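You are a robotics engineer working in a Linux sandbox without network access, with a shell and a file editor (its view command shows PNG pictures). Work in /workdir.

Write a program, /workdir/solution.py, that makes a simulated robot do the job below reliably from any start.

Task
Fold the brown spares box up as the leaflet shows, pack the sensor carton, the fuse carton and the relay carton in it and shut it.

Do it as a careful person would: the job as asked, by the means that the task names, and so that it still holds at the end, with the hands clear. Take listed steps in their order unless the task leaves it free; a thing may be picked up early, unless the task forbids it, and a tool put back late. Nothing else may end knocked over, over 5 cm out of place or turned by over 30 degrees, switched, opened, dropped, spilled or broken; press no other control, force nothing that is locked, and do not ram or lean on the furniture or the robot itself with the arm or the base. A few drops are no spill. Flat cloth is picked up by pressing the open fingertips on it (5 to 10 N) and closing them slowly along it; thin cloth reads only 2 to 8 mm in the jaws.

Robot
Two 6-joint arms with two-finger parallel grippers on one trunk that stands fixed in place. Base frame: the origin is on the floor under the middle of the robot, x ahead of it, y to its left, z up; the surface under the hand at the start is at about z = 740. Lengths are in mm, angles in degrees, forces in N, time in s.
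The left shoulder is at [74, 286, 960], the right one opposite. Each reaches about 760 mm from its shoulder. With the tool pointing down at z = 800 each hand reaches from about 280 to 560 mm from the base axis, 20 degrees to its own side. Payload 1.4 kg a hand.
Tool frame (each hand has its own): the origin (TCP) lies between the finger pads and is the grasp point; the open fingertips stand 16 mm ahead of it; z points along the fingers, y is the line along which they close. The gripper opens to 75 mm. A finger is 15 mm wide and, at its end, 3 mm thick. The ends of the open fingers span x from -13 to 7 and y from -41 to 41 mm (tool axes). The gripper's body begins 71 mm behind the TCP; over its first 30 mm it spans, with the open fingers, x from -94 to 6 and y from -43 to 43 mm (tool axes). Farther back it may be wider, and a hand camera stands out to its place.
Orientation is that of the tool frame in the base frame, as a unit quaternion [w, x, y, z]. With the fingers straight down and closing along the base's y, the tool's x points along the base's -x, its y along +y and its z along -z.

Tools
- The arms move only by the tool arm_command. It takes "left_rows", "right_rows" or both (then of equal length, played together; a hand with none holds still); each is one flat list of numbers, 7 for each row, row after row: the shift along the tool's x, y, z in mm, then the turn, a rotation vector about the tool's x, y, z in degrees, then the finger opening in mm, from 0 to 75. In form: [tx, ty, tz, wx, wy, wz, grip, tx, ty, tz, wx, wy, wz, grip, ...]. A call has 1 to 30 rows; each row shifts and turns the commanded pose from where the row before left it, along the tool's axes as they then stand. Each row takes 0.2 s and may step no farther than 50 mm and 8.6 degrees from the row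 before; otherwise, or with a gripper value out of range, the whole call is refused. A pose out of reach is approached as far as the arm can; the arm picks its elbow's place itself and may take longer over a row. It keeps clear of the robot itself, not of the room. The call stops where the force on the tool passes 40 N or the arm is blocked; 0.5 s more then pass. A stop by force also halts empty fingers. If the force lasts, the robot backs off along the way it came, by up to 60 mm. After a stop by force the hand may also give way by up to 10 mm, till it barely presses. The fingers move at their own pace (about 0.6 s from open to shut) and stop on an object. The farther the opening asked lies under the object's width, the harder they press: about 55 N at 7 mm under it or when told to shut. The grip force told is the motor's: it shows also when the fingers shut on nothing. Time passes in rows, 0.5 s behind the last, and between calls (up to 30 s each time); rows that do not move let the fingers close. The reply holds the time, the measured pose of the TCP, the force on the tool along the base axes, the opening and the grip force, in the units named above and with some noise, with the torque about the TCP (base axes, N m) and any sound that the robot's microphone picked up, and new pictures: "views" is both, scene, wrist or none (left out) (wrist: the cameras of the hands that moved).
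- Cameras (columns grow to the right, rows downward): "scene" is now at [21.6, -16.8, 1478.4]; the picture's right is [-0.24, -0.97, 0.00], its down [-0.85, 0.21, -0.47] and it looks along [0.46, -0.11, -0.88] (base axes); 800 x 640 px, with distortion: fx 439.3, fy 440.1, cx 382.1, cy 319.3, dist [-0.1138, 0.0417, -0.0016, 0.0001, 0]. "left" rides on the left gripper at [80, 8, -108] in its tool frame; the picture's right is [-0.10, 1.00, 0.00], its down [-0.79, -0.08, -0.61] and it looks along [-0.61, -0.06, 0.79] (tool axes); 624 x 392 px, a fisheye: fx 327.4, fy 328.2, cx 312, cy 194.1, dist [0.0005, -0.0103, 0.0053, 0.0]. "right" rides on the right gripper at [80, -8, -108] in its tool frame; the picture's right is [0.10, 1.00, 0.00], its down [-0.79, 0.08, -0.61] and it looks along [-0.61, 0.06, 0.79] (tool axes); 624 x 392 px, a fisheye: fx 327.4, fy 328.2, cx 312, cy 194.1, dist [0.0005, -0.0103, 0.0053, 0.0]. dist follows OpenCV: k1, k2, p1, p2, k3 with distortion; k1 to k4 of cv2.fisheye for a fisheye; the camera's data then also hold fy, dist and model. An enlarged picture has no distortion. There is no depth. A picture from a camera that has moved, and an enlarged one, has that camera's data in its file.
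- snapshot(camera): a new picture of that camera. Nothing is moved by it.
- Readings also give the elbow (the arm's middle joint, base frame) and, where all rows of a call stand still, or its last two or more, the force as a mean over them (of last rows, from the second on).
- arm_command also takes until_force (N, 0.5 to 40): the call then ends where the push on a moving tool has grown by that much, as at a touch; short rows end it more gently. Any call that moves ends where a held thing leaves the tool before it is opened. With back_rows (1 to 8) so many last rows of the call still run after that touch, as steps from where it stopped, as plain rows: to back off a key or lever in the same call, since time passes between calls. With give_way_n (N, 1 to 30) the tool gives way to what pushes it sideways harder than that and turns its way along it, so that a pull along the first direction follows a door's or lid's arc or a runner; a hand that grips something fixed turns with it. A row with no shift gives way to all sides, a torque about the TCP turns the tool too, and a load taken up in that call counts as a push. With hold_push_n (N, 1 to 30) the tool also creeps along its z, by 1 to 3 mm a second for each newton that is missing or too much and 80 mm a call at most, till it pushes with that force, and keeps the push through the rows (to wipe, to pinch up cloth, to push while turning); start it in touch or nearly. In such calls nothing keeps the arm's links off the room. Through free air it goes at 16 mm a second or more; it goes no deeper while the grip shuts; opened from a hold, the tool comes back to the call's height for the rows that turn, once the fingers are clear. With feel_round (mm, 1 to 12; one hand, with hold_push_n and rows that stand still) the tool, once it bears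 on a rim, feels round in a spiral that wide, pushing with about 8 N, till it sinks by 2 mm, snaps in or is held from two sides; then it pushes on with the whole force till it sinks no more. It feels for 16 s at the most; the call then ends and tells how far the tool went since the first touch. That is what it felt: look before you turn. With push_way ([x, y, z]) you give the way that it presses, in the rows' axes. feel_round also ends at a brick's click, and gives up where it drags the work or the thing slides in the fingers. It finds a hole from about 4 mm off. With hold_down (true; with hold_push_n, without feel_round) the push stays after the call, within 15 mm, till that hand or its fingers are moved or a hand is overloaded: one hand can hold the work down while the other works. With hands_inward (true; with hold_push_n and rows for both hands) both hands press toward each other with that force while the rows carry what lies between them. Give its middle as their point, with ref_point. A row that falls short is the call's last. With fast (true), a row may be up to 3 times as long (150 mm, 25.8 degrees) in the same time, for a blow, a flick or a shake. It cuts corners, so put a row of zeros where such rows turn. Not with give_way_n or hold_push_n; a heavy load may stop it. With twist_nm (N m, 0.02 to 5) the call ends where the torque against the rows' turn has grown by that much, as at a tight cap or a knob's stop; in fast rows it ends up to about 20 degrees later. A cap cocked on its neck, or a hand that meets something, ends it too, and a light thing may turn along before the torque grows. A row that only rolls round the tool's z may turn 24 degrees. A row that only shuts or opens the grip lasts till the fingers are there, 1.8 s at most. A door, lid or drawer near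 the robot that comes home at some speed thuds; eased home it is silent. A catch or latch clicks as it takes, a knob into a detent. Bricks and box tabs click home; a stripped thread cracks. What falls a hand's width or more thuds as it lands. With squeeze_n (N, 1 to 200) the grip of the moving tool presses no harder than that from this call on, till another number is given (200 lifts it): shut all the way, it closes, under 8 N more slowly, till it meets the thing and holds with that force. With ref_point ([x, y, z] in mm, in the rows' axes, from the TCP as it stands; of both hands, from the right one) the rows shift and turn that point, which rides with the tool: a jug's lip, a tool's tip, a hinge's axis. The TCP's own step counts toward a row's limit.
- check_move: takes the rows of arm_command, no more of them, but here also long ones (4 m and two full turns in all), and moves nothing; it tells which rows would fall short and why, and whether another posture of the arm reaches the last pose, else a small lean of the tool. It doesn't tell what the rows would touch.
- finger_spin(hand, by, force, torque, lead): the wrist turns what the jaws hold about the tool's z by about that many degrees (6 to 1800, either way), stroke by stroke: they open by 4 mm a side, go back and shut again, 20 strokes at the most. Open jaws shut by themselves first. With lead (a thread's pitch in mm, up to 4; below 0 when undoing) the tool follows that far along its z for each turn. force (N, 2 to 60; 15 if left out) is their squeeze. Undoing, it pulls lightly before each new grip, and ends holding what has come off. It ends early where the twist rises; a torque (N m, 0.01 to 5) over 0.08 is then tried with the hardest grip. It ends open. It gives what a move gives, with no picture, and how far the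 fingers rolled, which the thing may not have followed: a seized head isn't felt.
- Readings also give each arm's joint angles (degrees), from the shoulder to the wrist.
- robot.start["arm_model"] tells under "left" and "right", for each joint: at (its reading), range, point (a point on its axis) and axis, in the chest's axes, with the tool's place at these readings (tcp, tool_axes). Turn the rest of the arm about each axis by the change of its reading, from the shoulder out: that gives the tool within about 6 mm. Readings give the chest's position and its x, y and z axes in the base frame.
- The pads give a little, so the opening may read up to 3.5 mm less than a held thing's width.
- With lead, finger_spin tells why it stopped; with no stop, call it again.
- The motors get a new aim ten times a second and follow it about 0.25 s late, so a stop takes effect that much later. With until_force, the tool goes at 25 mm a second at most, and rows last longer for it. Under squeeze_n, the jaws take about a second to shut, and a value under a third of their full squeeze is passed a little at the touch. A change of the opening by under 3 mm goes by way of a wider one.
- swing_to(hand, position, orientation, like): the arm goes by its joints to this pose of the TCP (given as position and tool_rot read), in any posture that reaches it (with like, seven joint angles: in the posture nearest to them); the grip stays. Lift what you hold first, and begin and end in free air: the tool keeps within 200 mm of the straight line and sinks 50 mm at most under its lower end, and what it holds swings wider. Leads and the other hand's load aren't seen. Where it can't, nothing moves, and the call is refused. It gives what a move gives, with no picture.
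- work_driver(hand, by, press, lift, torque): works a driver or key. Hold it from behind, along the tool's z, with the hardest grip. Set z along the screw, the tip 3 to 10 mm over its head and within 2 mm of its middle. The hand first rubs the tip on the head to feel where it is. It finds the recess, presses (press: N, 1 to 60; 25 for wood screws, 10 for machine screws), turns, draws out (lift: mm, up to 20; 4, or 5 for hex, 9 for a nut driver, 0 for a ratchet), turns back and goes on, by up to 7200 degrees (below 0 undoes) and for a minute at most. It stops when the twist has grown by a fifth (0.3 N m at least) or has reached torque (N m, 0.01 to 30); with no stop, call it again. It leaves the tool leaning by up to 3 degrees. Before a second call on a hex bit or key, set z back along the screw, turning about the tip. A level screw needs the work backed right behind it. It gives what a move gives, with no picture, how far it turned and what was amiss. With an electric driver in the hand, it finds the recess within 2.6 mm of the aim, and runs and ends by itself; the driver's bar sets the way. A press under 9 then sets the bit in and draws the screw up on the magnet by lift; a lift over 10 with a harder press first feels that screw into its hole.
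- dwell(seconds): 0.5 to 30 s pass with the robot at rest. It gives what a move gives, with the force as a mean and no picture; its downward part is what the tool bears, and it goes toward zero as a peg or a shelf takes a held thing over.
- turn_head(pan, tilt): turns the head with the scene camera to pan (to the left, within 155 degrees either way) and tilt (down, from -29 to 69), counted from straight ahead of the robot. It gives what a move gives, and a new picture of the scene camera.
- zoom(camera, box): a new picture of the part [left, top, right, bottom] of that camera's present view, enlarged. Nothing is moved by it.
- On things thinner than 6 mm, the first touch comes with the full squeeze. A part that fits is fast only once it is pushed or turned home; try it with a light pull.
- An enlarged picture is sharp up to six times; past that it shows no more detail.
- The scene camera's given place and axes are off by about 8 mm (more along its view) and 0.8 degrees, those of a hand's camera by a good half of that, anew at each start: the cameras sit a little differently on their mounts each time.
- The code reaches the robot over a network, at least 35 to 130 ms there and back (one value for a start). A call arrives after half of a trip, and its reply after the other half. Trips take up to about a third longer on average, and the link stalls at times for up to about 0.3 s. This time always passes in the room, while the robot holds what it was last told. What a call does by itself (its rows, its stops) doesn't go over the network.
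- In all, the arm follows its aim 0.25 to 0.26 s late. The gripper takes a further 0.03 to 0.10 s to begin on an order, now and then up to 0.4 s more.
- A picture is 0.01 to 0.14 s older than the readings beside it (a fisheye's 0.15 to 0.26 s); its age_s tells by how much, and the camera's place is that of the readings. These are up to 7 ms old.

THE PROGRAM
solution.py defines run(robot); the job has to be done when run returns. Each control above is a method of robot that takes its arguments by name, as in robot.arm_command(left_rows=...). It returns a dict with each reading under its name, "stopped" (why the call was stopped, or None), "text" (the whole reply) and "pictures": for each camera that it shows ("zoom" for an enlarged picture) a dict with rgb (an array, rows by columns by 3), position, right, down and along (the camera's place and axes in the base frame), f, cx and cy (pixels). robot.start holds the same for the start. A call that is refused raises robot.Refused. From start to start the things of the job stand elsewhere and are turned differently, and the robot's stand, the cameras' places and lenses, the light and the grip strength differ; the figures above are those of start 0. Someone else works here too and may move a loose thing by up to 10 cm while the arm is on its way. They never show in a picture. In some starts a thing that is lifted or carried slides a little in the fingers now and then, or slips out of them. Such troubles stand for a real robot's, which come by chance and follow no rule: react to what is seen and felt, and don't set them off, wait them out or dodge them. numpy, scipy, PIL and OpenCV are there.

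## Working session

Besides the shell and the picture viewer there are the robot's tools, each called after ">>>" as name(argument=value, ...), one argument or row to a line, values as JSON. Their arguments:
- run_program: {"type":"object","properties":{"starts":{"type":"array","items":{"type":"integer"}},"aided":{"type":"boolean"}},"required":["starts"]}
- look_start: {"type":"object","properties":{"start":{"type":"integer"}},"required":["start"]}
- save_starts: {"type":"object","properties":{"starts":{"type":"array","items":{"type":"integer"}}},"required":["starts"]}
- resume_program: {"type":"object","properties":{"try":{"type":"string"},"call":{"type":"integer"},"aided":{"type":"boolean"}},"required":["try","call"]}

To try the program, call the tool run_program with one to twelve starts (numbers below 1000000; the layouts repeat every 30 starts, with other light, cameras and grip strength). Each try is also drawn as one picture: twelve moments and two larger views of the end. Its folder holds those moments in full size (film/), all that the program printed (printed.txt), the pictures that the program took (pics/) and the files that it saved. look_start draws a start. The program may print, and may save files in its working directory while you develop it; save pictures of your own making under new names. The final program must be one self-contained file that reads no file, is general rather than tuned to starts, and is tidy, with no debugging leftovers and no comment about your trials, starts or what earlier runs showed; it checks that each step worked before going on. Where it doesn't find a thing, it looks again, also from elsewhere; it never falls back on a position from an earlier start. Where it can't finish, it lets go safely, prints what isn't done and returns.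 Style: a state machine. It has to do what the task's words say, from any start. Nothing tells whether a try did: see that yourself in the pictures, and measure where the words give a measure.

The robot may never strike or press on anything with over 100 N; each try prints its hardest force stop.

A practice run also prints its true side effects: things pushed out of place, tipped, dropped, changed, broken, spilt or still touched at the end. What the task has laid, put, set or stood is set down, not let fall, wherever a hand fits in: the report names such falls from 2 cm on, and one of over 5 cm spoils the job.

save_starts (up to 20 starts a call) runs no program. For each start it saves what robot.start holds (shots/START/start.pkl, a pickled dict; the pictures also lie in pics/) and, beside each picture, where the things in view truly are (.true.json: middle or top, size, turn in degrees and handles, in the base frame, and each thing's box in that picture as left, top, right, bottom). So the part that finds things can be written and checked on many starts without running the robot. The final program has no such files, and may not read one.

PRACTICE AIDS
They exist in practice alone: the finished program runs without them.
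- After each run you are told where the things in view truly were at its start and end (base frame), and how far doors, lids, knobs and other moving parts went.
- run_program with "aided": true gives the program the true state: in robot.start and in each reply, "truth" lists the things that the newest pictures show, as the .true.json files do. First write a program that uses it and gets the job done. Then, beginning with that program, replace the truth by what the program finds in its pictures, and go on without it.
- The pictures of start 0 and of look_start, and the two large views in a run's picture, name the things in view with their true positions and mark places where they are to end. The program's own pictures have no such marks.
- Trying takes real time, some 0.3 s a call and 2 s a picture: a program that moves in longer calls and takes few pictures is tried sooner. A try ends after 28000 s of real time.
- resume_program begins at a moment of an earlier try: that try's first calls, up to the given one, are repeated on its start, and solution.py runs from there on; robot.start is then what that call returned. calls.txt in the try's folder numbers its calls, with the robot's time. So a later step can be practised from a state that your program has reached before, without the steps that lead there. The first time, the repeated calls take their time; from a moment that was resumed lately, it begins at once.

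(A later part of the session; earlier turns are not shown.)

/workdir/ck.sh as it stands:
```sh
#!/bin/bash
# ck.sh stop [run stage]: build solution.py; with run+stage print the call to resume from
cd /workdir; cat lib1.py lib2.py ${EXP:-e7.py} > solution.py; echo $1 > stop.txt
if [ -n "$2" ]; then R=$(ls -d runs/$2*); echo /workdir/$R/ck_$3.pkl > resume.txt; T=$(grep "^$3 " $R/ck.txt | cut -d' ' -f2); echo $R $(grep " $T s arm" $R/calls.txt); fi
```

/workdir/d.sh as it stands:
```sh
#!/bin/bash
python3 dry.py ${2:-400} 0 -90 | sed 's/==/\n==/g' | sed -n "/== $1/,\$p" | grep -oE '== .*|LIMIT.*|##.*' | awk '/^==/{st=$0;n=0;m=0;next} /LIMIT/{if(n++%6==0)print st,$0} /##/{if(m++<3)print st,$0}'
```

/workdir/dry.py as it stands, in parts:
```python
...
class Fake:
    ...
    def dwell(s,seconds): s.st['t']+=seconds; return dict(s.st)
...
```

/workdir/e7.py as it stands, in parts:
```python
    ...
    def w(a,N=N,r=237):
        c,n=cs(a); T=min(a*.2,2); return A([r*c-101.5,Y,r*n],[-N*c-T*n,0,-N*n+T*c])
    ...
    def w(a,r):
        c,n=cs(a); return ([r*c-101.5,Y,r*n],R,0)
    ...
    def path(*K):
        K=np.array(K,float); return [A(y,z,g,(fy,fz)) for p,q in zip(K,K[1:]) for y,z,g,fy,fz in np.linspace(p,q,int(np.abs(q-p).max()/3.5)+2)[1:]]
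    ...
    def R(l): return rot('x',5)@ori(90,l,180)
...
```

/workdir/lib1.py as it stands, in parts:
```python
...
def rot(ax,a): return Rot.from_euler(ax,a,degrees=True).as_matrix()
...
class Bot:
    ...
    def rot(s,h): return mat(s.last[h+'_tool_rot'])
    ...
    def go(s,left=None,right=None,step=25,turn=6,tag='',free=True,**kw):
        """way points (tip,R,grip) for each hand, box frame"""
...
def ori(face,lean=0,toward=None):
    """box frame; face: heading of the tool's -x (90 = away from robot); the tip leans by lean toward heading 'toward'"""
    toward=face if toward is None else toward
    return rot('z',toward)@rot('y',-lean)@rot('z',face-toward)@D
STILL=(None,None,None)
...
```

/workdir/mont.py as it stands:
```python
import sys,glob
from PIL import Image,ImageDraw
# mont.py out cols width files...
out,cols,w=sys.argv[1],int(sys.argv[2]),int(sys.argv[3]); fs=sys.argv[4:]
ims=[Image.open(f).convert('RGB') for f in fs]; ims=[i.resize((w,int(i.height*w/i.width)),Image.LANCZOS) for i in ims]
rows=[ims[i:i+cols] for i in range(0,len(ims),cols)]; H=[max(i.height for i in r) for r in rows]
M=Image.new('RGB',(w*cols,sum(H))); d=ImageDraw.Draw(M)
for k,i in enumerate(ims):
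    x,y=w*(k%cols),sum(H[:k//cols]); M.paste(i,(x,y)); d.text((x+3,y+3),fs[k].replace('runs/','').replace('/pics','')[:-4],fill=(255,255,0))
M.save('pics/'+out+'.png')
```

```bash
cd /workdir && cat e7.py
```

```text
def look(b,tag='look'):
    b.go(left=[STILL],right=[STILL],tag=None,views='both'); b.truth(b.last); b.frame()
def cs(a): return np.cos(np.radians(a)),np.sin(np.radians(a))
def need(ok,why):
    if not ok and 'Fake' not in str(type(ROBOT[0])): raise RuntimeError(why)
ROBOT=[None]
def drag(b):
    for k in range(6):
        look(b); c,R0=b.Bc,b.BR; b.Bc,b.BR=np.array([400,0,740.]),rot('z',-90)
        turn=-rotvec(b.BR.T@R0)[2]; C0=b.inb(c+R0@[0,45,3]); C1=np.array([0,45,3.])
        if abs(turn)<4 and np.linalg.norm(C1-C0)<12: break
        turn/=np.ceil(abs(turn)/70+1e-6); n=int(max(np.linalg.norm(C1-C0)/12,abs(turn)/5))+2
        P={HAND[s]:[C0+(C1-C0)*u+s*88*head(turn*(u-.5)) for u in np.linspace(0,1,n+1)] for s in (1,-1)}; R={HAND[s]:ori(90,15,90+40*s) for s in (1,-1)}
        b.go(**{h:[(P[h][0]+[0,0,z],R[h],0) for z in (70,15,0)]+[(P[h][0],R[h],0,[0,0,-10])] for h in P},tag=None)
        off={h:b.inb(b.tip(h))-P[h][0] for h in P}
        b.go(**{h:[(q,R[h],0,5*(q-p)/(np.linalg.norm(q-p)+.2)-[0,0,10]) for p,q in zip(P[h],P[h][1:])] for h in P},tag=None)
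        for _ in range(3):
            e={h:(P[h][-1]+off[h]-b.inb(b.tip(h)))*[1,1,0] for h in P}; print('   e',*e.values())
            if max(map(np.linalg.norm,e.values()))<4: break
            b.go(**{h:[(None,None,None,b.BR.T@b.F[h]+.4*e[h]),STILL] for h in P},tag=None)
        b.go(**{HAND[s]:[(None,None,None,[0,0,-10]),(None,None,None,[0,0,0]),(P[HAND[s]][-1]+[0,0,30],None,0),([150*s,30,70],None,0)] for s in (1,-1)},tag=None)
    b.frame()
def crease1(b,s=-1):
  for g,lean,N in ((70,6,15),(0,12,17),(70,8,13),(0,16,17)):
    H=ori(90,30,0); X=139.8; Y=35; P=[-120,Y,3]; R=rot('y',lean)@rot('x',2)@ori(90); h=HAND[s]
    def A(P,F=None): return at(P,R,g,(0,-g/2,0),F)
    def w(a,N=N,r=237):
        c,n=cs(a); T=min(a*.2,2); return A([r*c-101.5,Y,r*n],[-N*c-T*n,0,-N*n+T*c])
    go(b,s,[A([X+10,Y,z]) for z in (40,15,8,3,0)]+[A([X+9,Y,0],[0,0,-6]),A([X+4,Y,0],[-2,0,-6]),A([X,Y,0],[-3,0,-6]),A([X-3,Y,0],[-8,0,-6]),A([X-4,Y,0],[-12,0,-6]),A([X-4,Y,0],[-N,0,-6])],[([-120,Y,40],H,0),([-120,Y,15],H,0),(P,H,0),(P,H,0,[0,0,-26]),(P,H,0,[5,0,-26])],tag=None)
    go(b,s,[A([X-4,Y,0],[-N,0,-f]) for f in (5,4,3,2,1,0)]+[w(a) for a in [*span(0,3,.5),*span(3,17,.8)]],tag='a17',views='wrist')
    if b.box['tilt']>5: go(b,s,[w(a) for a in span(17,40,1)],tag='a40',views='wrist')
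    ok=b.box['tilt']>5
    if ok: go(b,s,[w(a) for a in span(40,4,2)]+[w(3,6),w(3,0,250)],[STILL]*19+[(P,H,0),([-120,Y,30],H,0)],tag=None)
    go(b,s,A([X,Y,50]),[([-120,Y,20],H,0),([-150,Y,50],H,0)],tag=None); look(b)
    if ok: break
def crease2(b,s=1):
    H=ori(90,30,0); Y=35; R=ori(90,35,180); P=[-120,Y,3]
    go(b,s,[([152,Y,30],R,0),([152,Y,10],R,0),([152,Y,0],R,0),([152,Y,0],R,0,[0,0,-4])],[([-120,Y,30],H,0),([-120,Y,12],H,0),(P,H,0),(P,H,0,[0,0,-20])],tag=None)
    def w(a,r):
        c,n=cs(a); return ([r*c-101.5,Y,r*n],R,0)
    go(b,s,[([x,Y,0],R,0,[0,0,-4]) for x in span(152,124,5)]+[w(a,226) for a in [0,*span(0,6,1),*span(6,40,2.5)]],tag='up',views='wrist')
    go(b,s,[w(40,226)]*4+[w(a,226) for a in span(40,3,4)]+[([150,Y,8],R,0),([155,Y,40],R,0)],[STILL]*14+[(P,H,0),([-130,Y,40],H,0)],tag=None); look(b); need(b.ang.get('LS',0)>4,'LS')
def press(P,R,f,top=60):
    P=np.array(P,float); return [(P+[0,0,z],R,0) for z in (top,14,8,3,0)]+[(P,R,0,[0,0,-4]),(P,R,0,[0,0,-f])]
def unpress(P,R,top=60):
    P=np.array(P,float); return [(P,R,0),(P+[0,0,top],R,0)]
def side(b,s):
    Y=10; R=ori(90,33,180); R0=ori(90,50,180); H=ori(90,28,0); P=[-15,10,3]
    def w(a,r,N,T):
        c,n=cs(a); return ([101.5+r*c+3*n,Y,max(0,1.5+r*n-3*c)],ori(90,np.interp(a,[20,100],[50,33]),180),0,[-N*c-T*n,0,-N*n+T*c])
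    go(b,s,press([152,Y,0],R0,3,40),press(P,H,25,50),tag=None)
    go(b,s,[([x,Y,0],R0,0,[0,0,-3]) for x in span(152,132,4)]+[([132,Y,0],R0,0,[-f,0,-2]) for f in (1,2,3,4,5)]+[w(a,29,np.interp(a,[20,70],[5,0]),np.interp(a,[4,25],[0,6])) for a in span(0,70,4)],tag='70',views='wrist')
    go(b,s,[w(a,29,0,np.interp(a,[90,160],[7,20])) for a in span(70,160,6)],tag='150',views='wrist')
    b.r.dwell(seconds=5); go(b,s,[STILL],tag='held',views='wrist')
    go(b,s,[w(a,29,0,np.interp(a,[90,160],[0,11])) for a in span(160,70,14)]+[([130,Y,70],R,0)],tag='rel',views='wrist')
    go(b,s,None,unpress(P,H,70),tag=None); look(b); need(b.ang.get(NM[s]+'S',0)>60,'side')
def side_r(b): side(b,1)
def side_l(b): side(b,-1)
def ears(b,s,which=((1,85,150),(-1,225,150)),a0=-60):
    H=ori(90,28,0); P=[-35,20,3]
    go(b,s,([135,90,70],ori(85,14,135),0),press(P,H,22,70),tag=None)
    for e,face,top in which:
        R=ori(face,14 if e>0 else 4,135); lead=(5,0,0) if e>0 else (-4,0,0)
        def w(a,z=None):
            c,n=cs(a); r=np.interp(a,[0,150],[38,31]); z=z or np.interp(a,[40,150],[10,25])
            return at([105-r*n+5*c,e*(68.2+r*c+5*n),z],R,0,lead)
        go(b,s,[w(a0,65),w(a0,30),w(a0)]+[w(a) for a in span(a0,top,9)]+[STILL]*8,tag='top',views='wrist')
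        go(b,s,[w(a) for a in span(top,60,18)]+[w(60,65)],tag=None)
    go(b,s,([130,-20,90],ori(120),0),[(P,H,0),([-40,20,70],H,0),([-130,20,80],H,0)],tag=None); look(b)
def move(T,w):
    t,R,*r=w; return (T[:3,:3]@t+T[:3,3],T[:3,:3]@R,*r)
def crease_wall(b,e,top,s=1):
    R=ori(90,8+16*e); Q=np.array([101.5,9-9*e,18.]); H=rot('x',2+6*e)@ori(0,36); P=[-15,(94-3*e)*e,3]
    go(b,s,[(Q+[0,0,60],R,40),(Q+[0,0,25],R,40),(Q,R,40),STILL,(Q,R,20),(Q,R,0),STILL],press(P,H,24,70),tag='grip',views='wrist')
    def w(a): return move(about(np.array([0,71.5*e,1.5]),[-e,0,0],a),(Q,R,0,[0,0,-min(a/4,5)*(e>0)]))
    go(b,s,[w(a) for a in span(0,top,3)]+[STILL]*5,tag='tilt',views='both')
    go(b,s,None,unpress(P,H,20)+[([-70,110*e,40],H,0),([-140,120*e,90],ori(50,20,0),0)],tag=None)
    go(b,s,[w(a) for a in span(top,0,4)],tag=None); b.Bc,b.BR=np.array([380-22*e,0,740.]),rot('z',-90)
    go(b,s,[(Q,R,0),STILL,(Q,R,30),STILL,(Q+[0,0,60],R,30)],tag=None); look(b)
def crease_f(b): crease_wall(b,-1,60)
def square(b):
    R=ori(90,25,180); w=[([128,-25,75],R,0),([125,-25,28],R,0)]+[([x,-25,28],R,0) for x in span(125,100,5)]+[([100,-25,28],R,0,[-f,0,0]) for f in (1,2,3,4,4,4,4,4,4,4,4,4)]+[([125,-25,28],R,0),([125,-25,80],R,0)]
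    go(b,1,w,mir(-1,w),tag=None); look(b)
def roll(b,s=1):
    H=ori(90,28,10); P=[-35,12,3]; R=rot('y',18)@ori(180,2,90); X=35
    def A(y,z,g,F=(0,0)): return at([X,y,z],R,g,(0,-g/2,0),[0,*F])
    def up(a,F=3):
        c,n=cs(a); r=np.interp(a,[25,90],[82,65]); d=np.interp(a,[25,90],[14,2]); return A(-71.5-r*c-d*n,1.5+r*n-d*c,0,(F,0))
    go(b,s,[A(-160,80,0),A(-160,16,0)],press(P,H,28,70),tag=None)
    def path(*K):
        K=np.array(K,float); return [A(y,z,g,(fy,fz)) for p,q in zip(K,K[1:]) for y,z,g,fy,fz in np.linspace(p,q,int(np.abs(q-p).max()/3.5)+2)[1:]]
    go(b,s,path((-160,16,0,0,0),(-140,18,0,0,0),(-128,28,0,2,0),(-112,43,0,3,0),(-95,56,0,3,0),(-73,65,0,3,0)),tag='up',views='wrist')
    go(b,s,path((-73,67,0,3,0),(-63,68,12,8,-1),(-54,66,24,9,-4),(-45,60,36,7,-8),(-40,52,48,3,-11),(-39,44,48,0,-12)),tag='90',views='wrist')
    go(b,s,path((-39,44,48,0,-12),(-41,36,48,-2,-12),(-46,28,48,-4,-13)),tag='120',views='wrist')
    go(b,s,path((-46,28,48,-4,-13),(-50,21,40,-5,-14),(-54,15,26,-5,-14)),tag='150',views='wrist')
    go(b,s,path((-54,15,26,-5,-14),(-63,14,10,0,-6))+[([X,-68,14],R,0,[0,0,-6])]*4,tag='shut',views='wrist')
    go(b,s,None,unpress(P,H,70)+[([-150,20,90],H,0)],tag=None)
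    b.Bc,b.BR=np.array([345,0,740.]),rot('z',-90)
    go(b,s,[([X,-68,14],R,0)]+[([X,-68,14],R,36)]*3+[([X,-68,70],R,36),([140,0,90],ori(120,20),0)],tag=None); look(b); need(b.ang.get('IW',0)>75,'roll')
def seat(b):
    R=ori(90,10,180); P=[0,-69,41]
    go(b,1,press(P,R,25,50)+[STILL]*3,tag='seat',views='wrist')
    go(b,1,unpress(P,R,50)+[([140,0,90],ori(120,20),0)],tag=None); look(b)
def crease_b(b): crease_wall(b,1,38)
def wing(b,s):
    Y=188; H=rot('x',14)@ori(90,28,0); P=[-10,180,3]
    def R(l): return rot('x',5)@ori(90,l,180)
    def w(a,r,N,T):
        c,n=cs(a); return ([97+r*c+3*n,Y,max(0,1.5+r*n-3*c)],R(np.interp(a,[20,100],[52,33])),0,[-N*c-T*n,0,-N*n+T*c])
    go(b,s,[([150,Y,70],R(52),0),([150,Y,20],R(52),0)]+[([x,Y,9],R(52),0) for x in span(150,112,8)]+[([111,Y,z],R(52),0) for z in (6,3,0)]+[([111,Y,0],R(52),0,[-2,0,-3])],[([-10,180,90],H,0),([-10,180,60],H,0)],tag='under',views='wrist')
    go(b,s,None,[([-10,180,z],H,0,[0,0,-f]) for z,f in ((45,0),(36,0),(28,0),(22,2),(16,5),(10,8),(6,11),(3,14),(3,18),(3,22),(3,26))],tag='press',views='wrist')
    go(b,s,[w(a,19,np.interp(a,[20,70],[8,0]),np.interp(a,[0,25,70],[0,8,11])) for a in span(0,70,4)],tag='70',views='wrist')
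    go(b,s,[w(a,21,0,np.interp(a,[90,170],[12,19])) for a in span(70,170,7)],tag='170',views='wrist')
    b.r.dwell(seconds=5); go(b,s,[STILL],tag='held',views='wrist')
    go(b,s,[w(a,21,0,np.interp(a,[100,170],[0,9])) for a in span(170,80,15)]+[([120,Y,80],R(33),0)],tag=None)
    go(b,s,None,[(P,H,0),([-10,180,15],H,0),([-10,180,30],H,0),([-10,180,90],H,0),([-130,150,100],H,0)],tag=None); look(b); need(b.ang.get(NM[s]+'LW',0)>75,'wing')
def wing_r(b): wing(b,1)
def wing_l(b): wing(b,-1)
def lidpt(bw,l,x,s,d): return (panel('L',{'BW':bw,'L':l})@[x,109.8+s,1.5-d,1])[:3]
def lift(b):
    H=ori(120,48,30); P=[-68,-68,41]; R=ori(90,50,180); a0=b.ang.get('BW',15)
    def w(a,x=None): return (lidpt(min(a,92),max(0,a-92),x or np.interp(a,[20,70],[82,72]),100,np.interp(a,[15,90],[22,8])),R,0)
    go(b,1,[(w(a0,120)[0]+[0,0,70],R,0),w(a0,120),w(a0,100)]+[w(a0,x) for x in span(100,82,5)],press(P,H,18,50),tag='under',views='wrist')
    go(b,1,[w(a) for a in span(a0,150,4)]+[STILL]*10,tag='up',views='both')
    go(b,1,[w(a) for a in span(150,70,8)]+[w(70,130)],tag=None); go(b,1,[STILL],[STILL],tag='rest',views='both')
def flap(b):
    H=ori(120,48,30); P=[-68,-68,41]; bw,l=b.ang.get('BW',52),b.ang.get('L',30)
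    def w(bw,l,f,g=0,back=0): return pinch(panel('LF',{'BW':bw,'L':l,'LF':f}),40,253,232,1,g,back=back)
    t,R,_=w(76,14,0); q=lidpt(bw,l,40,140,14)
    go(b,1,[([150,q[1]-15,200],ori(135,40,170),30),([110,q[1]-15,205],ori(180,40),60),w(bw,l,0,60,25),w(bw,l,0,60),STILL,w(bw,l,0,40),w(bw,l,0,20),w(bw,l,0),STILL,STILL],tag='pinch',views='both')
    go(b,1,[w(bw,l-20*u,(176-bw-l+20)*u) for u in span(0,1,.04)]+[STILL]*10,tag='fold',views='both')
    go(b,1,[w(bw+10*u,l-20+30*u,(176-bw-l+20)*(1-u)+65*u) for u in span(0,1,.1)]+[w(bw,l,65),w(bw,l,65,30),STILL,w(bw,l,65,30,50)],tag=None)
    go(b,1,([130,-20,190],ori(150,25),0),unpress(P,H,30)+[([-140,-40,110],H,0)],tag=None); look(b)
def shove(b):
    R=rot('y',18)@ori(180); Q=np.array([20,-68,16.])
    go(b,1,[([110,-68,110],R,40),(Q+[0,0,50],R,40),(Q,R,40),STILL,(Q,R,20),(Q,R,6),STILL],tag=None); b.Bc,b.BR=np.array([403,0,740.]),rot('z',-90)
    go(b,1,[(Q+[0,0,2],R,6),STILL,(Q,R,36),STILL,(Q+[0,0,50],R,36),([110,-68,110],R,40)],tag=None); look(b)
def shut(b):
    H=ori(120,48,30); P=[-68,-68,41]; bw,l=b.ang.get('BW',52),b.ang.get('L',30); X=20
    def w(a,g,beta,s=100,d=2,F=(0,0,0)):
        k=np.interp(a,[bw+l,135],[bw,90]); R=rot('x',beta)@rot('y',18)@ori(180)
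        return at(lidpt(k,a-k,X,s,d),R,g,(0,-g/2,0),np.array(F))
    t,R,*_=w(bw+l,75,0,112,22)
    go(b,1,[([90,0,225],ori(180,35),75),([60,t[1],215],ori(180,35),75),(t,R,75)],press(P,H,20,50),tag='hook',views='both')
    go(b,1,[w(a,75,0,np.interp(a,[60,100],[112,100]),np.interp(a,[bw+l,bw+l+25],[22,2])) for a in span(bw+l,140,4)],tag='140',views='both')
    K=ori(20,40,0); Q=np.array([-10,80,12.])
    go(b,1,None,unpress(P,H,8)+[([-160,-69,60],H,0)],tag=None)
    go(b,1,[w(a,75-(a-140)*.4,(a-140)*2.5) for a in span(140,158,2)],tag='158',views='both')
    go(b,1,None,[([-160,110,70],K,0),(Q+[0,25,50],K,0),(Q+[0,20,0],K,0),(Q,K,0)],tag='back',views='both')
    go(b,1,[w(158,68-18*u,45,F=(0,12*u,0)) for u in span(0,1,.125)],[(Q-[0,5*u,0],K,0,[0,-10*u,0]) for u in span(0,1,.125)],tag='flap',views='both')
    go(b,1,[w(a,50,45-(a-158)*.7,F=(0,12,-2)) for a in span(158,174,1.5)],tag='in',views='both')
    go(b,1,[w(174,50,34-34*u,F=(0,0,-3)) for u in span(0,1,.125)],[(Q,K,0)],tag='out',views='both')
    go(b,1,[w(177,50,0,F=(0,0,-5)),w(180,50,0,F=(0,0,-8)),w(180,50,0,F=(0,0,-12)),w(180,50,0,F=(0,0,-18)),STILL,STILL],tag='press',views='both')
    go(b,1,[w(180,50,0),w(180,50,0,d=80),([150,0,140],None,None)],[(Q+[0,20,0],K,0),([-100,120,100],K,0)],tag=None); look(b); b.r.dwell(seconds=15); look(b)
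def again(b): ears(b,1,((1,85,156),),30); ears(b,-1,((1,85,156),),30)
def ears_r(b): ears(b,1)
def ears_l(b): ears(b,-1)
def run(robot): ROBOT[0]=robot; stages(robot,[drag,crease1,crease2,side_r,side_l,ears_r,ears_l,crease_f,square,roll,seat,again,crease_b,wing_r,wing_l,shove,lift,flap,shut])
```

```bash
cd /workdir && cat dry.py; cat runs/056_start9/printed.txt | tail -40; ls runs/056_start9 runs/056_start9/pics | head -80; cat runs/056_start9/ck.txt
```

```text
import sys,pickle,numpy as np
from scipy.spatial import cKDTree
src=open('solution.py').read(); G={}; exec(src,G)
Rot=G['Rot']
def cloud(g):
    P=[]
    for z in np.arange(0,88,6):
        x0=np.interp(z,[0,40,54,62,88],[-4,-40,-60,-92,-92]); t=np.interp(z,[0,27,65,88],[1.7,7,23,23])
        for x in np.linspace(x0,7,8):
            for s in(1,-1): P+=[(x,s*g/2,-z),(x,s*(g/2+t),-z)]
    for x in np.linspace(-94,6,10):
        for y in np.linspace(-43,43,9): P+=[(x,y,-88),(x,y,-104)]
    for a in np.arange(0,6.3,.4):
        for z in np.arange(104,215,10): r=29 if z<155 else 38; P+=[(-44+r*np.cos(a),r*np.sin(a),-z)]
    P+=[(80+x,y,-126+z) for x in(-14,14) for y in(-16,16) for z in(-14,14)]+[(x,0,-125) for x in range(-10,70,10)]
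    return np.array(P)+[0,0,16]
_u=np.random.default_rng(0).normal(size=(60,3)); _u/=np.linalg.norm(_u,axis=1)[:,None]
def links(h,p,R):
    q=G['ik'](h,p,R); rot=G['rot']; A=rot('z',q[0]); e=G['SH'][h]+A@[20,0,0]; A=A@rot('y',q[1]); e=e+A@[0,0,264]; A=A@rot('y',q[2]-90); w=e+A@[245,0,60]; A=A@rot('y',q[3]); k=w+A@[74,0,0]
    return np.vstack([c+r*_u for c,r in ((k,42),(k+A@[0,0,40],42),(w,50),((w+k)/2,45),(w*.8+e*.2,42),(w*.6+e*.4,42))])
class Fake:
    class Refused(Exception): pass
    def __init__(s,n,pose):
        s.start=pickle.load(open(f'shots/{n}/start.pkl','rb')); s.start['truth']=[dict(name='brown spares box',centre=[*pose[:2],741],yaw=pose[2],tilt=0)]
        s.st=dict(s.start); s.st['stopped']=None; s.st['text']='t:'
    def arm_command(s,left_rows=None,right_rows=None,**k):
        rows={h:np.reshape(r,(-1,7)) for h,r in(('left',left_rows),('right',right_rows)) if r}; dm=1e9; zm=1e9; xm=1e9
        for i in range(len(next(iter(rows.values())))):
            C={}
            for h in('left','right'):
                p=np.array(s.st[h+'_position']); R=G['mat'](s.st[h+'_tool_rot'])
                if h in rows:
                    r=rows[h][i]; p=p+R@r[:3]; R=R@Rot.from_rotvec(r[3:6],degrees=True).as_matrix(); s.st[h+'_position']=list(p); x,y,z,w=Rot.from_matrix(R).as_quat(); s.st[h+'_tool_rot']=[w,x,y,z]; s.st[h+'_grip_width']=round(r[6],1)
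                c=cloud(s.st[h+'_grip_width']); C[h]=c@R.T+p; zm=min(zm,C[h][c[:,2]<-30,2].min()-740); lo=C[h][C[h][:,2]<930]; xm=min(xm,lo[:,0].min() if len(lo) else 1e9)
                C[h]=np.vstack([C[h],links(h,p,R)])
            dm=min(dm,cKDTree(C['left']).query(C['right'])[0].min()); s.st['t']=round(s.st['t']+.2,1)
        s.st['t']=round(s.st['t']+.6,1)
        if dm<25 or zm<8 or xm<180: print(f'   ## t{s.st["t"]} hands {dm:.0f} table {zm:.0f} xmin {xm:.0f}')
        return dict(s.st)
    def dwell(s,seconds): s.st['t']+=seconds; return dict(s.st)
    def __getattr__(s,n): return lambda **k:dict(s.st)
import os; a=sys.argv[1:]; f=Fake(9,[float(x) for x in a] or [382,-9,-100]); os.chdir('/tmp')
G['Bot'].show=lambda s,tag,hs=0: tag and print('  ',tag,s.last['t'],end=';')
_fr=G['Bot'].frame
def fr(s):
    if not s.Bc.any(): _fr(s)
G['Bot'].frame=fr
G['KP']=G['KP']*1000
G['run'](f); print()
       FW=89 IW=91 LBE=73 LFE=90 LLW=1 LS=90 RBE=74 RFE=90 RS=91 WT=88 box [355, -5, 742] -94 tilt 0
== again
100 top    t288.3 r tip [86.3 52.  28. ] err [-2.   5.2  2.2] F [-3.2  4.1 -1.6] g 0.0
       FW=89 IW=91 LBE=72 LFE=90 LS=90 RBE=154 RFE=90 RLW=1 RS=91 WT=88 box [355, -5, 741] -94 tilt 0
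       FW=89 IW=91 LBE=72 LLW=1 LS=90 RBE=86 RLW=1 RS=91 WT=88 box [355, -5, 742] -94 tilt 0
105 top    t305.3 l tip [-83.6  56.6  26.8] err [4.8 9.7 1. ] F [ 3.2  6.4 -1.6] g 0.0
       FW=89 IW=91 LBE=169 LFE=90 LLW=1 LS=90 RBE=86 RS=91 WT=88 box [355, -5, 741] -94 tilt 0
       FW=89 IW=91 LBE=92 LLW=1 LS=90 RBE=86 RLW=1 RS=91 WT=88 box [355, -5, 741] -94 tilt 0
== crease_b
110 grip   t318.0 l tip [-12.4  86.8   1.9] err [ 2.6 -4.2 -1.1] F [-3.7 -2.8 27.7] g 0.0
110 grip   t318.0 r tip [106.1  -4.5  16.6] err [ 4.6 -4.5 -1.4] F [1.1 2.5 2.1] g 2.0
       FW=89 IW=91 LBE=92 LLW=1 LS=90 RBE=86 RLW=1 RS=89 WT=88 box [359, -7, 741] -95 tilt 0
111 tilt   t322.3 r tip [106.1  22.3  65.3] err [ 4.6 -3.   6.8] F [ 3.5 -7.   5.7] g 2.0
       BW=38 FW=89 IW=91 LBE=92 LLW=1 LS=90 RBE=86 RLW=1 RS=91 WT=88 box [373, -8, 785] -95 tilt 37
       BW=14 FW=89 IW=91 LBE=92 LLW=1 LS=90 RBE=85 RLW=1 RS=91 WT=88 box [362, -1, 741] -93 tilt 0
== wing_r
117 under  t337.7 l tip [ -7.4 180.8  61.1] err [2.6 0.8 1.1] F [-1.2  1.3  1.6] g 0.0
117 under  t337.7 r tip [109.  187.7   1. ] err [-2.  -0.3  1. ] F [ 2.1 -7.   4.4] g 0.0
       BW=14 FW=89 LBE=92 LLW=1 LS=90 RBE=85 RLW=1 RS=91 WT=88 box [362, 0, 741] -92 tilt 0
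118 press  t340.6 l tip [-10.1 172.9  -2.3] err [-0.1 -7.1 -5.3] F [-3.6  0.2 26.7] g 0.0
       BW=14 FW=89 LBE=92 LLW=2 LS=90 RBE=85 RLW=27 RS=91 WT=88 box [362, 0, 759] -92 tilt 14
119 70     t344.9 r tip [ 98.  187.3  14.6] err [-8.3 -0.7 -3.8] F [ 6.1 -0.4 -5.6] g 0.0
       BW=14 FW=89 LBE=92 LLW=2 LS=90 RBE=85 RLW=61 RS=91 WT=88 box [362, 0, 759] -92 tilt 14
120 170    t348.6 r tip [ 93.  182.   -1.7] err [16.2 -6.  -9.8] F [10.  -6.7 17.8] g 0.0
       BW=14 FW=89 LBE=92 LLW=2 LS=90 RBE=85 RLW=71 RS=91 WT=88 box [362, 0, 759] -92 tilt 14
121 held   t355.0 r tip [ 93.2 182.2  -1.9] err [ 16.3  -5.8 -10. ] F [ 8.9 -6.8 17.9] g 0.0
       BW=14 IW=91 LBE=92 LLW=2 LS=90 RBE=85 RLW=40 RS=91 WT=88 box [360, 0, 741] -92 tilt 0
FAILED wing
runs/056_start9:
calls.txt
ck.txt
ck_again.pkl
ck_crease_b.pkl
film
film.png
pics
printed.txt
solution.py

runs/056_start9/pics:
137_right.json
137_right.png
140_left.json
140_left.png
140_right.json
140_right.png
140_scene.json
140_scene.png
142_left.json
142_left.png
146_left.json
146_left.png
146_right.json
146_right.png
146_scene.json
146_scene.png
148_left.json
148_left.png
148_right.json
148_right.png
149_right.json
149_right.png
149_scene.json
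149_scene.png
153_left.json
153_left.png
153_right.json
153_right.png
153_scene.json
153_scene.png
155_left.json
155_left.png
155_right.json
155_right.png
156_left.json
156_left.png
157_right.json
157_right.png
158_right.json
158_right.png
161_right.json
161_right.png
164_left.json
164_left.png
164_right.json
164_right.png
164_scene.json
164_scene.png
again 312.9
crease_b 332.9
```

View /workdir/pics/leaf.png

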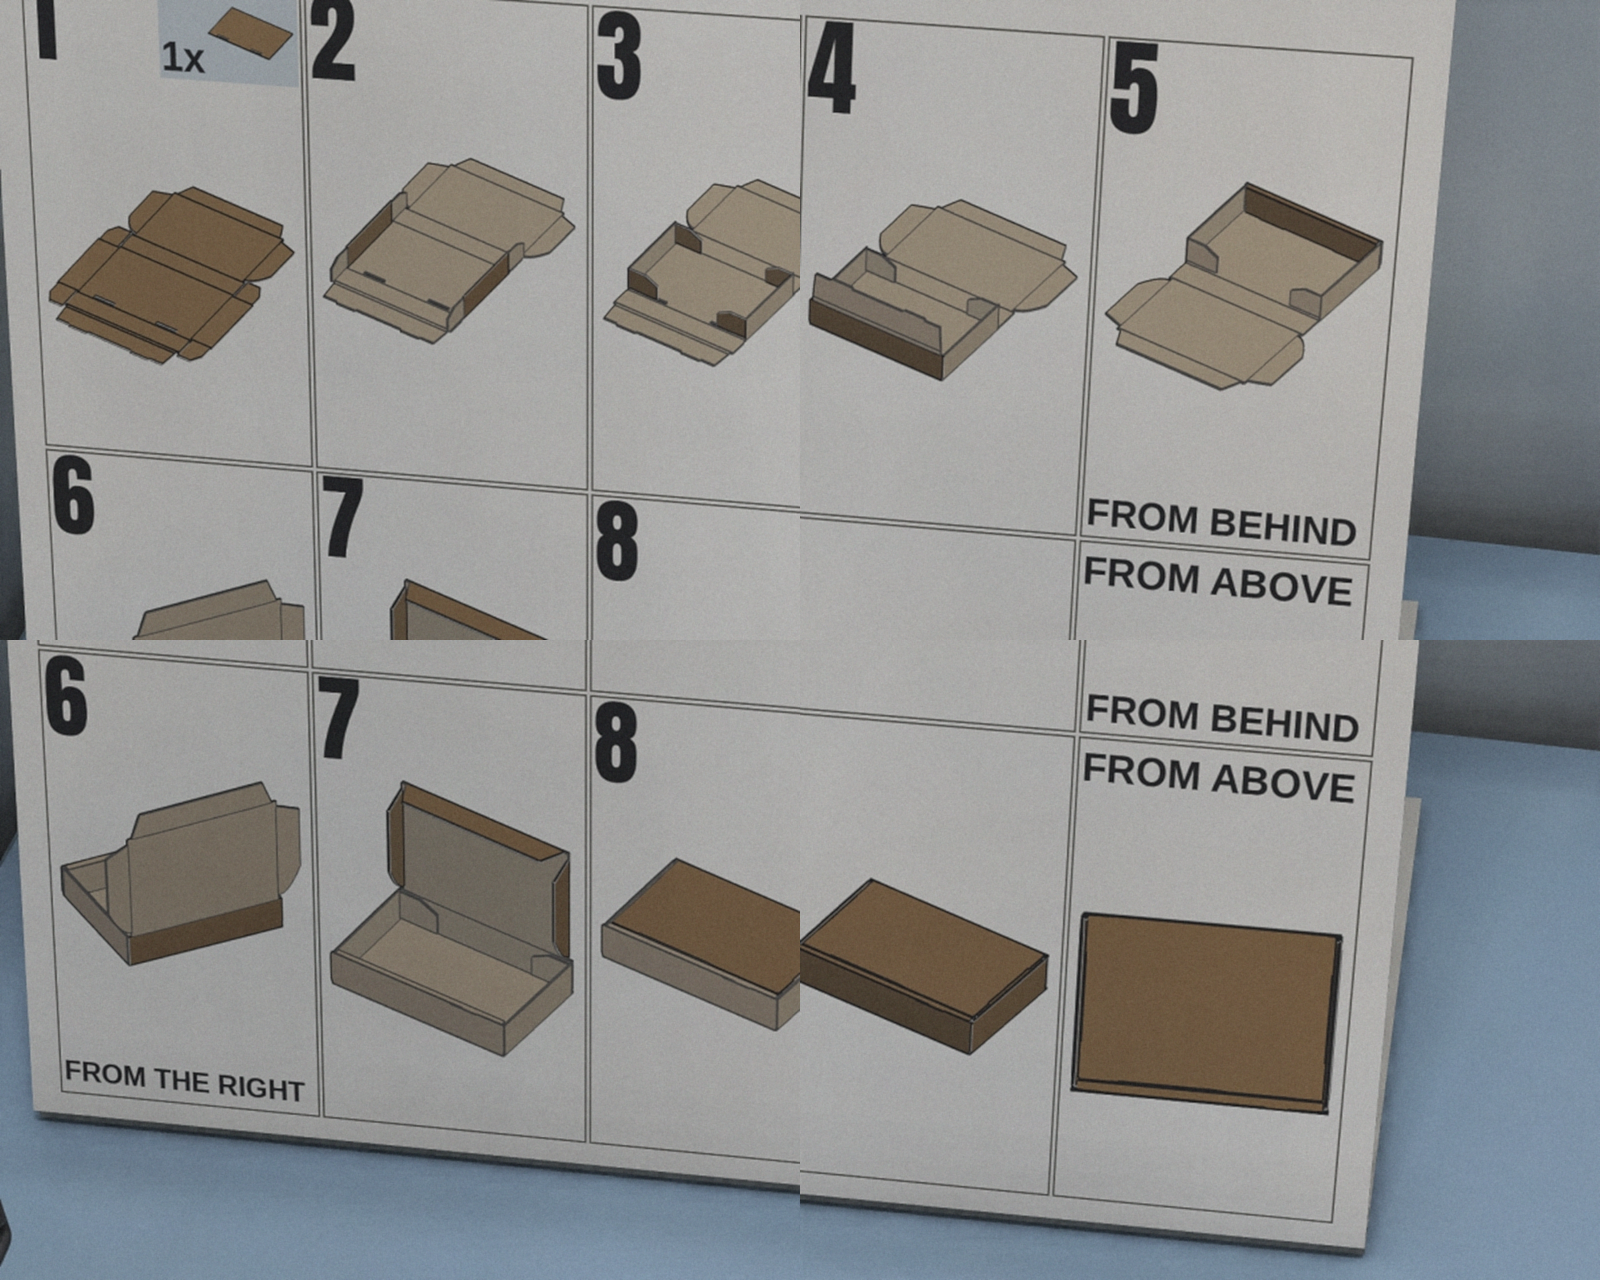

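```bash
cd /workdir && R=runs/056_start9/pics; python3 mont.py a 3 620 $R/155_right.png $R/156_left.png $R/157_right.png $R/158_right.png $R/164_right.png $R/164_scene.png
```

```text
(no output)
```

View /workdir/pics/a.png

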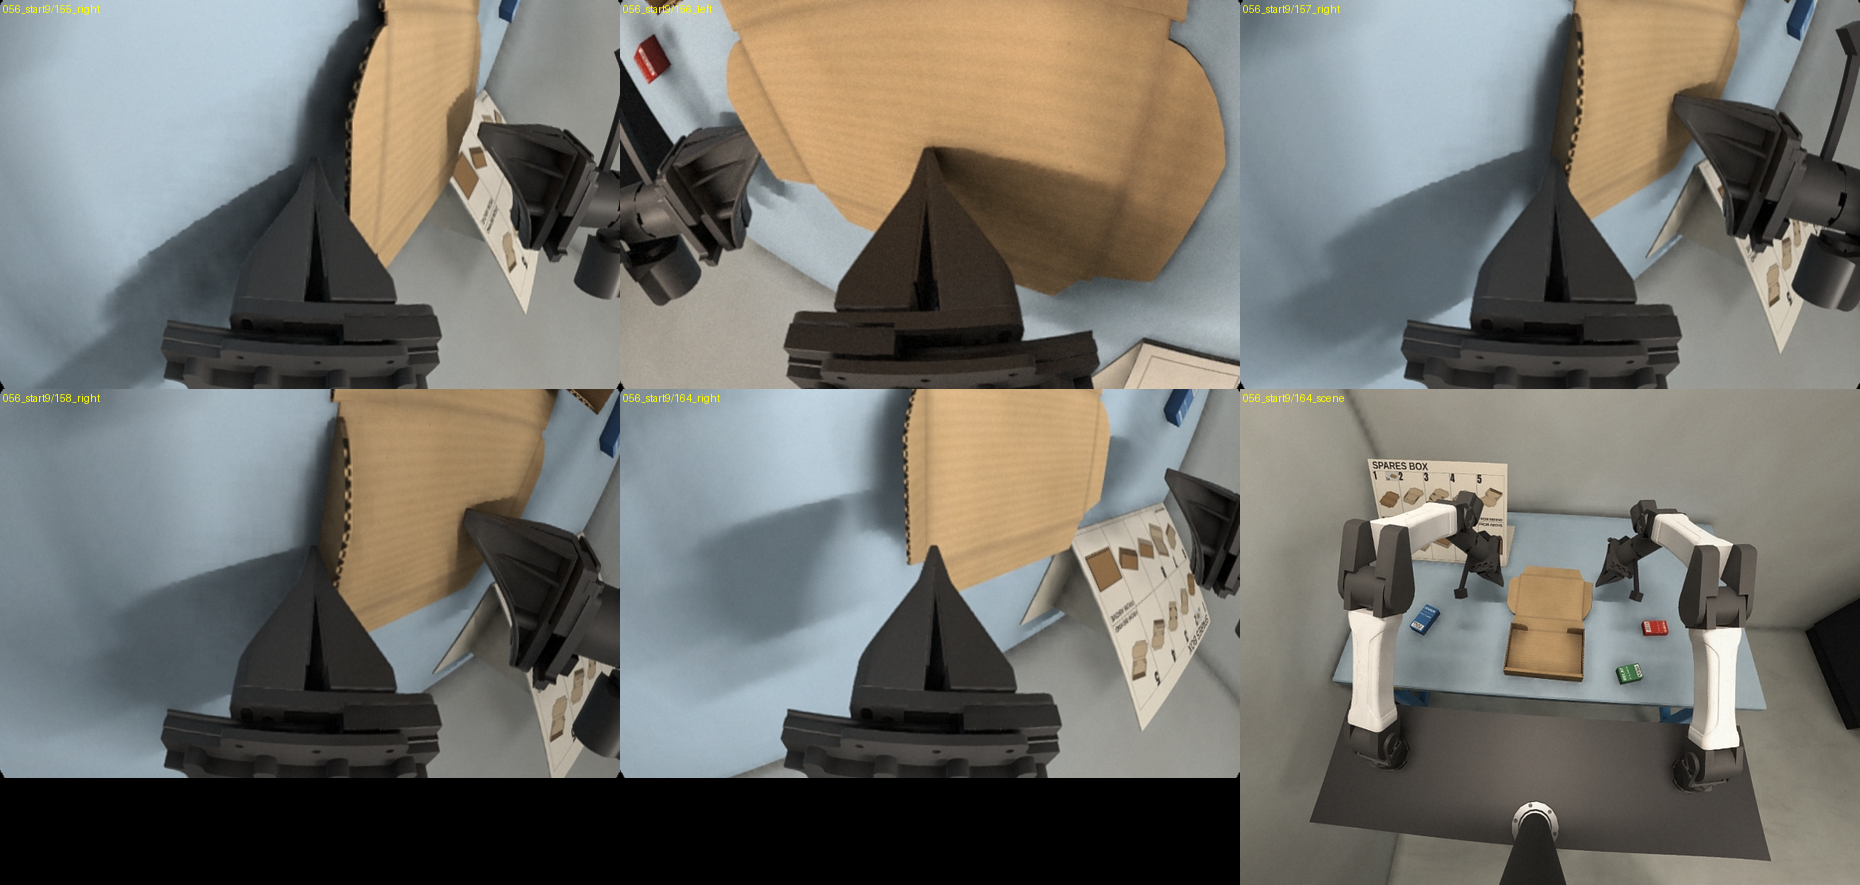

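```bash
cd /workdir && python3 - <<'E'
s=open('e7.py').read()
a=s.index("    go(b,s,[w(a,19,np.interp(a,[20,70],[8,0])"); e=s.index("    b.r.dwell(seconds=5); go(b,s,[STILL],tag='held',views='wrist')\n    go(b,s,[w(a,21")
s=s[:a]+"""    def path(*K):
        K=np.array(K,float); return [([x,Y,z],R(l),0,[fx,0,fz]) for p,q in zip(K,K[1:]) for x,z,l,fx,fz in np.linspace(p,q,int(np.abs((q-p)*[1,1,.5,3,2]).max()/3)+2)[1:]]
    go(b,s,path((111,0,52,-2,-3),(115,8,52,-5,5),(114,18,48,-7,6),(108,24,42,-9,4)),tag='70',views='wrist')
    go(b,s,path((108,24,42,-9,4),(98,26,36,-12,1),(88,25,33,-13,-1)),tag='110',views='wrist')
    go(b,s,path((88,25,33,-13,-1),(80,19,33,-11,-6)),tag='140',views='wrist')
    go(b,s,path((80,19,33,-11,-6),(75,8,33,-5,-17)),tag='170',views='wrist')
"""+s[e:]
open('e7.py','w').write(s)
E
./ck.sh wing_l 056 crease_b
```

```text
runs/056_start9 118 332.9 s arm_command
```

>>> resume_program(
  try="056_start9",
  call=118,
  aided=true,
)

```text
start 9: the program ran to its end; ended at 393 s after 23 calls; force stops 0; side effects: none; picture: runs/057_start9/film.png
truly, at the start (base frame, mm): brown spares box middle [382.0, -9.0, 741.0], turned -100.0 degrees; sensor carton middle [440.0, 360.0, 752.0], turned -113.0 degrees; brown spares box inside top [383.0, -9.0, 743.0], turned -100.0 degrees; fuse carton middle [457.0, -315.0, 750.0], turned -175.0 degrees; relay carton middle [311.0, -227.0, 753.0], turned 16.0 degrees; brown spares box left front ear middle [312.0, 126.0, 741.0], turned to 0.0 degrees (shut 90.0, open 0.0); brown spares box front wall middle [292.0, 7.0, 741.0], turned to -0.0 degrees (shut 90.0, open 0.0); brown spares box left side middle [403.0, 110.0, 741.0], turned to 0.0 degrees (shut 90.0, open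 0.0); brown spares box wall top middle [270.0, 11.0, 741.0], turned to -0.0 degrees (shut 90.0, open 0.0); brown spares box inner wall middle [249.0, 15.0, 741.0], turned to -0.0 degrees (shut 90.0, open 0.0); brown spares box left back ear middle [491.0, 94.0, 741.0], turned to 0.0 degrees (shut 90.0, open 0.0); brown spares box back wall middle [471.0, -24.0, 741.0], turned to -0.0 degrees (shut 90.0, open 0.0); brown spares box right front ear middle [271.0, -111.0, 741.0], turned to 0.0 degrees (shut 90.0, open 0.0); brown spares box right side middle [361.0, -127.0, 741.0], turned to 0.0 degrees (shut 90.0, open 0.0); brown spares box right back ear middle [449.0, -143.0, 741.0], turned to 0.0 degrees (shut 90.0, open 0.0); brown spares box left lid wing middle [577.0, 70.0, 741.0], turned to 0.0 degrees (shut 90.0, open 0.0)
truly, at the end (base frame, mm): brown spares box middle [358.0, 2.0, 741.0], turned -93.0 degrees; sensor carton middle [440.0, 360.0, 752.0], turned -113.0 degrees; brown spares box inside top [359.0, 2.0, 743.0], turned -93.0 degrees; fuse carton middle [457.0, -315.0, 750.0], turned -175.0 degrees; relay carton middle [311.0, -227.0, 753.0], turned 16.0 degrees; brown spares box left lid wing middle [537.0, 98.0, 777.0], turned to 48.8 degrees (shut 90.0, open 0.0); brown spares box right lid wing middle [524.0, -102.0, 780.0], turned to 102.2 degrees (shut 90.0, open 0.0); brown spares box right back ear middle [423.0, -82.0, 760.0], turned to 85.2 degrees (shut 90.0, open 0.0); brown spares box left back ear middle [429.0, 77.0, 760.0], turned to 92.0 degrees (shut 90.0, open 0.0); brown spares box lid middle [531.0, -8.0, 766.0], turned to -0.2 degrees (shut 90.0, open 0.0); brown spares box lid flap middle [609.0, -13.0, 785.0], turned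 to 0.3 degrees (shut 90.0, open 0.0); brown spares box right side middle [352.0, -99.0, 761.0], turned to 90.7 degrees (shut 90.0, open 0.0); brown spares box back wall middle [448.0, -4.0, 746.0], turned to 13.7 degrees (shut 90.0, open 0.0); brown spares box left side middle [363.0, 103.0, 761.0], turned to 90.3 degrees (shut 90.0, open 0.0); brown spares box wall top middle [289.0, 6.0, 780.0], turned to 87.6 degrees (shut 90.0, open 0.0); brown spares box inner wall middle [293.0, 5.0, 761.0], turned to 91.3 degrees (shut 90.0, open 0.0)
truly, parts that move: brown spares box left front ear turns from 90 (shut) to 0 (open) degrees: 0 at the start, 0 to 89.5 on the way, 89.5 at the end; brown spares box front wall turns from 90 (shut) to 0 (open) degrees: -0 at the start, -0 to 89.4 on the way, 89.2 at the end; brown spares box left side turns from 90 (shut) to 0 (open) degrees: 0 at the start, 0 to 90.4 on the way, 90.3 at the end; brown spares box wall top turns from 90 (shut) to 0 (open) degrees: -0 at the start, -0 to 87.7 on the way, 87.6 at the end; brown spares box inner wall turns from 90 (shut) to 0 (open) degrees: -0 at the start, -0 to 103 on the way, 91.3 at the end; brown spares box left back ear turns from 90 (shut) to 0 (open) degrees: 0 at the start, 0 to 168.7 on the way, 92 at the end; brown spares box back wall turns from 90 (shut) to 0 (open) degrees: -0 at the start, -0.3 to 37.5 on the way, 13.7 at the end; brown spares box right front ear turns from 90 (shut) to 0 (open) degrees: 0 at the start, 0 to 89.5 on the way, 89.5 at the end
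2] err [ 0.  -6.3 -5.2] F [-4.1 -0.1 26.5] g 0.0
       BW=14 FW=89 LBE=92 LLW=2 LS=90 RBE=85 RLW=32 RS=91 WT=88 box [363, 0, 758] -92 tilt 14
119 70     t343.8 r tip [ 99.7 186.7  14. ] err [ -8.3  -1.3 -10. ] F [ 4.4  2.8 -9.1] g 0.0
       BW=14 FW=89 LBE=92 LLW=2 LS=90 RBE=85 RLW=60 RS=91 WT=88 box [363, 0, 758] -92 tilt 14
120 110    t346.1 r tip [ 90.1 184.9  15.5] err [ 2.1 -3.1 -9.5] F [11.6 -3.7  0.3] g 0.0
       BW=14 FW=89 LBE=92 LLW=2 LS=90 RBE=85 RLW=96 RS=91 WT=88 box [363, 0, 758] -92 tilt 14
121 140    t347.5 r tip [ 81.2 184.5  11.9] err [ 1.2 -3.5 -7.1] F [10.1 -8.3  3.9] g 0.0
       BW=14 FW=89 LBE=92 LLW=2 LS=90 RBE=85 RLW=136 RS=91 WT=88 box [363, 0, 758] -92 tilt 14
122 170    t349.7 r tip [ 78.9 184.    2.4] err [ 3.9 -4.  -5.6] F [ 8.  -6.1 15.9] g 0.0
       BW=14 FW=89 LBE=92 LLW=2 LS=90 RBE=85 RLW=172 RS=91 WT=88 box [363, 0, 758] -92 tilt 14
123 held   t356.1 r tip [ 78.9 184.    2.4] err [ 3.9 -4.  -5.6] F [ 6.9 -5.1 16.2] g 0.0
       BW=14 IW=91 LBE=92 LLW=2 LS=90 RBE=85 RLW=102 RS=91 WT=88 box [361, 1, 741] -93 tilt 0
== wing_l
128 under  t367.6 l tip [-110.7  186.5   -1.6] err [ 0.3 -1.5 -1.6] F [-3.1 -7.4  4.3] g 0.0
128 under  t367.6 r tip [  6.8 180.5  66.1] err [-3.2  0.5  6.1] F [-0.6  0.7  1.6] g 0.0
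       BW=14 FW=89 LBE=92 LLW=2 LS=90 RBE=85 RLW=102 RS=91 WT=88 box [361, 1, 741] -93 tilt 0
129 press  t370.5 r tip [ 12.8 170.   -2.1] err [  2.8 -10.   -5.1] F [ 6.8 -5.  28.2] g 0.0
       BW=14 FW=89 LBE=92 LLW=21 LS=90 RBE=85 RLW=102 RS=91 WT=88 box [359, 1, 758] -93 tilt 14
130 70     t373.7 l tip [-99.9 187.6  18.7] err [ 8.1 -0.4 -5.3] F [-5.6 11.6 -5.7] g 0.0
       BW=14 FW=89 LBE=92 LLW=58 LS=90 RBE=85 RLW=102 RS=91 WT=88 box [359, 1, 758] -93 tilt 14
131 110    t375.9 l tip [-34.4 173.3  37.1] err [ 53.6 -14.7  12.1] F [ 0.1 -9.7  1.6] g 0.0
       BW=14 FW=89 LBE=92 LLW=63 LS=90 RBE=85 RLW=102 RS=91 WT=88 box [360, 1, 758] -93 tilt 14
132 140    t377.4 l tip [-36.1 167.4   9.8] err [ 43.9 -20.6  -9.2] F [ -2.8 -10.5   1.2] g 0.0
       BW=14 FW=89 LBE=92 LLW=62 LS=90 RBE=85 RLW=102 RS=91 WT=88 box [360, 1, 758] -93 tilt 14
133 170    t379.7 l tip [-40.1 168.8  -1.2] err [ 34.9 -19.2  -9.2] F [ 0.7 -2.9 13. ] g 0.0
134 held   t386.1 l tip [-40.2 168.8  -1.1] err [ 34.8 -19.2  -9.1] F [ 2.2  0.7 12.5] g 0.0
       BW=14 FW=89 LBE=92 LLW=62 LS=90 RBE=85 RLW=102 RS=91 WT=88 box [360, 2, 758] -93 tilt 14
       BW=14 IW=91 LBE=92 LLW=49 LS=90 RBE=85 RLW=102 RS=91 WT=88 box [358, 2, 741] -93 tilt 0
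FAILED wing
```

```bash
cd /workdir && python3 - <<'E'
s=open('e7.py').read()
a=s.index("    go(b,s,path((111,0,52"); e=s.index("    go(b,s,None,[(P,H,0),([-10,180,15]")
s=s[:a]+"""    go(b,s,path((111,0,52,-2,-3),(113,6,52,-4,3),(109,11,45,-7,4),(104,10,15,-9,3)),tag='80',views='wrist')
    go(b,s,path((104,10,15,-9,3),(100,10,-5,-10,0),(94,11,-22,-9,-2)),tag='120',views='wrist')
    go(b,s,path((94,11,-22,-9,-2),(85,12,-22,-8,-6)),tag='140',views='wrist')
    go(b,s,path((85,12,-22,-8,-6),(77,8,-12,-4,-17)),tag='170',views='wrist')
    b.r.dwell(seconds=3)
    go(b,s,[([77,Y,8],R(-12),0,[0,0,-9]),([90,Y,20],R(0),0,[0,0,-3]),([105,Y,35],R(15),0),([130,Y,80],R(33),0)],tag=None)
"""+s[e:]
s=s.replace("def R(l): return rot('x',5)@ori(90,l,180)","def R(l): return rot('x',np.interp(l,[-25,30],[24,5]))@ori(90,l,180)")
s=s.replace("P=[-10,180,3]","P=[-35,180,3]").replace("[-10,180,","[-35,180,").replace("H=rot('x',14)@ori(90,28,0)","H=rot('x',12)@ori(90,36,0)")
open('e7.py','w').write(s)
E
./ck.sh wing_l 056 crease_b; ./d.sh wing_r
```

```text
runs/056_start9 118 332.9 s arm_command
```

```bash
cd /workdir && python3 dry.py 400 0 -90 | tail -5 | cut -c1-600
```

```text
== again
   top 275.0;   top 291.8;== crease_b
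   grip 304.2;   tilt 308.4;== wing_r
   under 323.4;   press 326.2;   80 329.8;   120 331.8;   140 333.2;   170 335.4;== wing_l
   under 350.0;   press 352.8;   80 356.4;   120 358.4;   140 359.8;   170 362.0;
```

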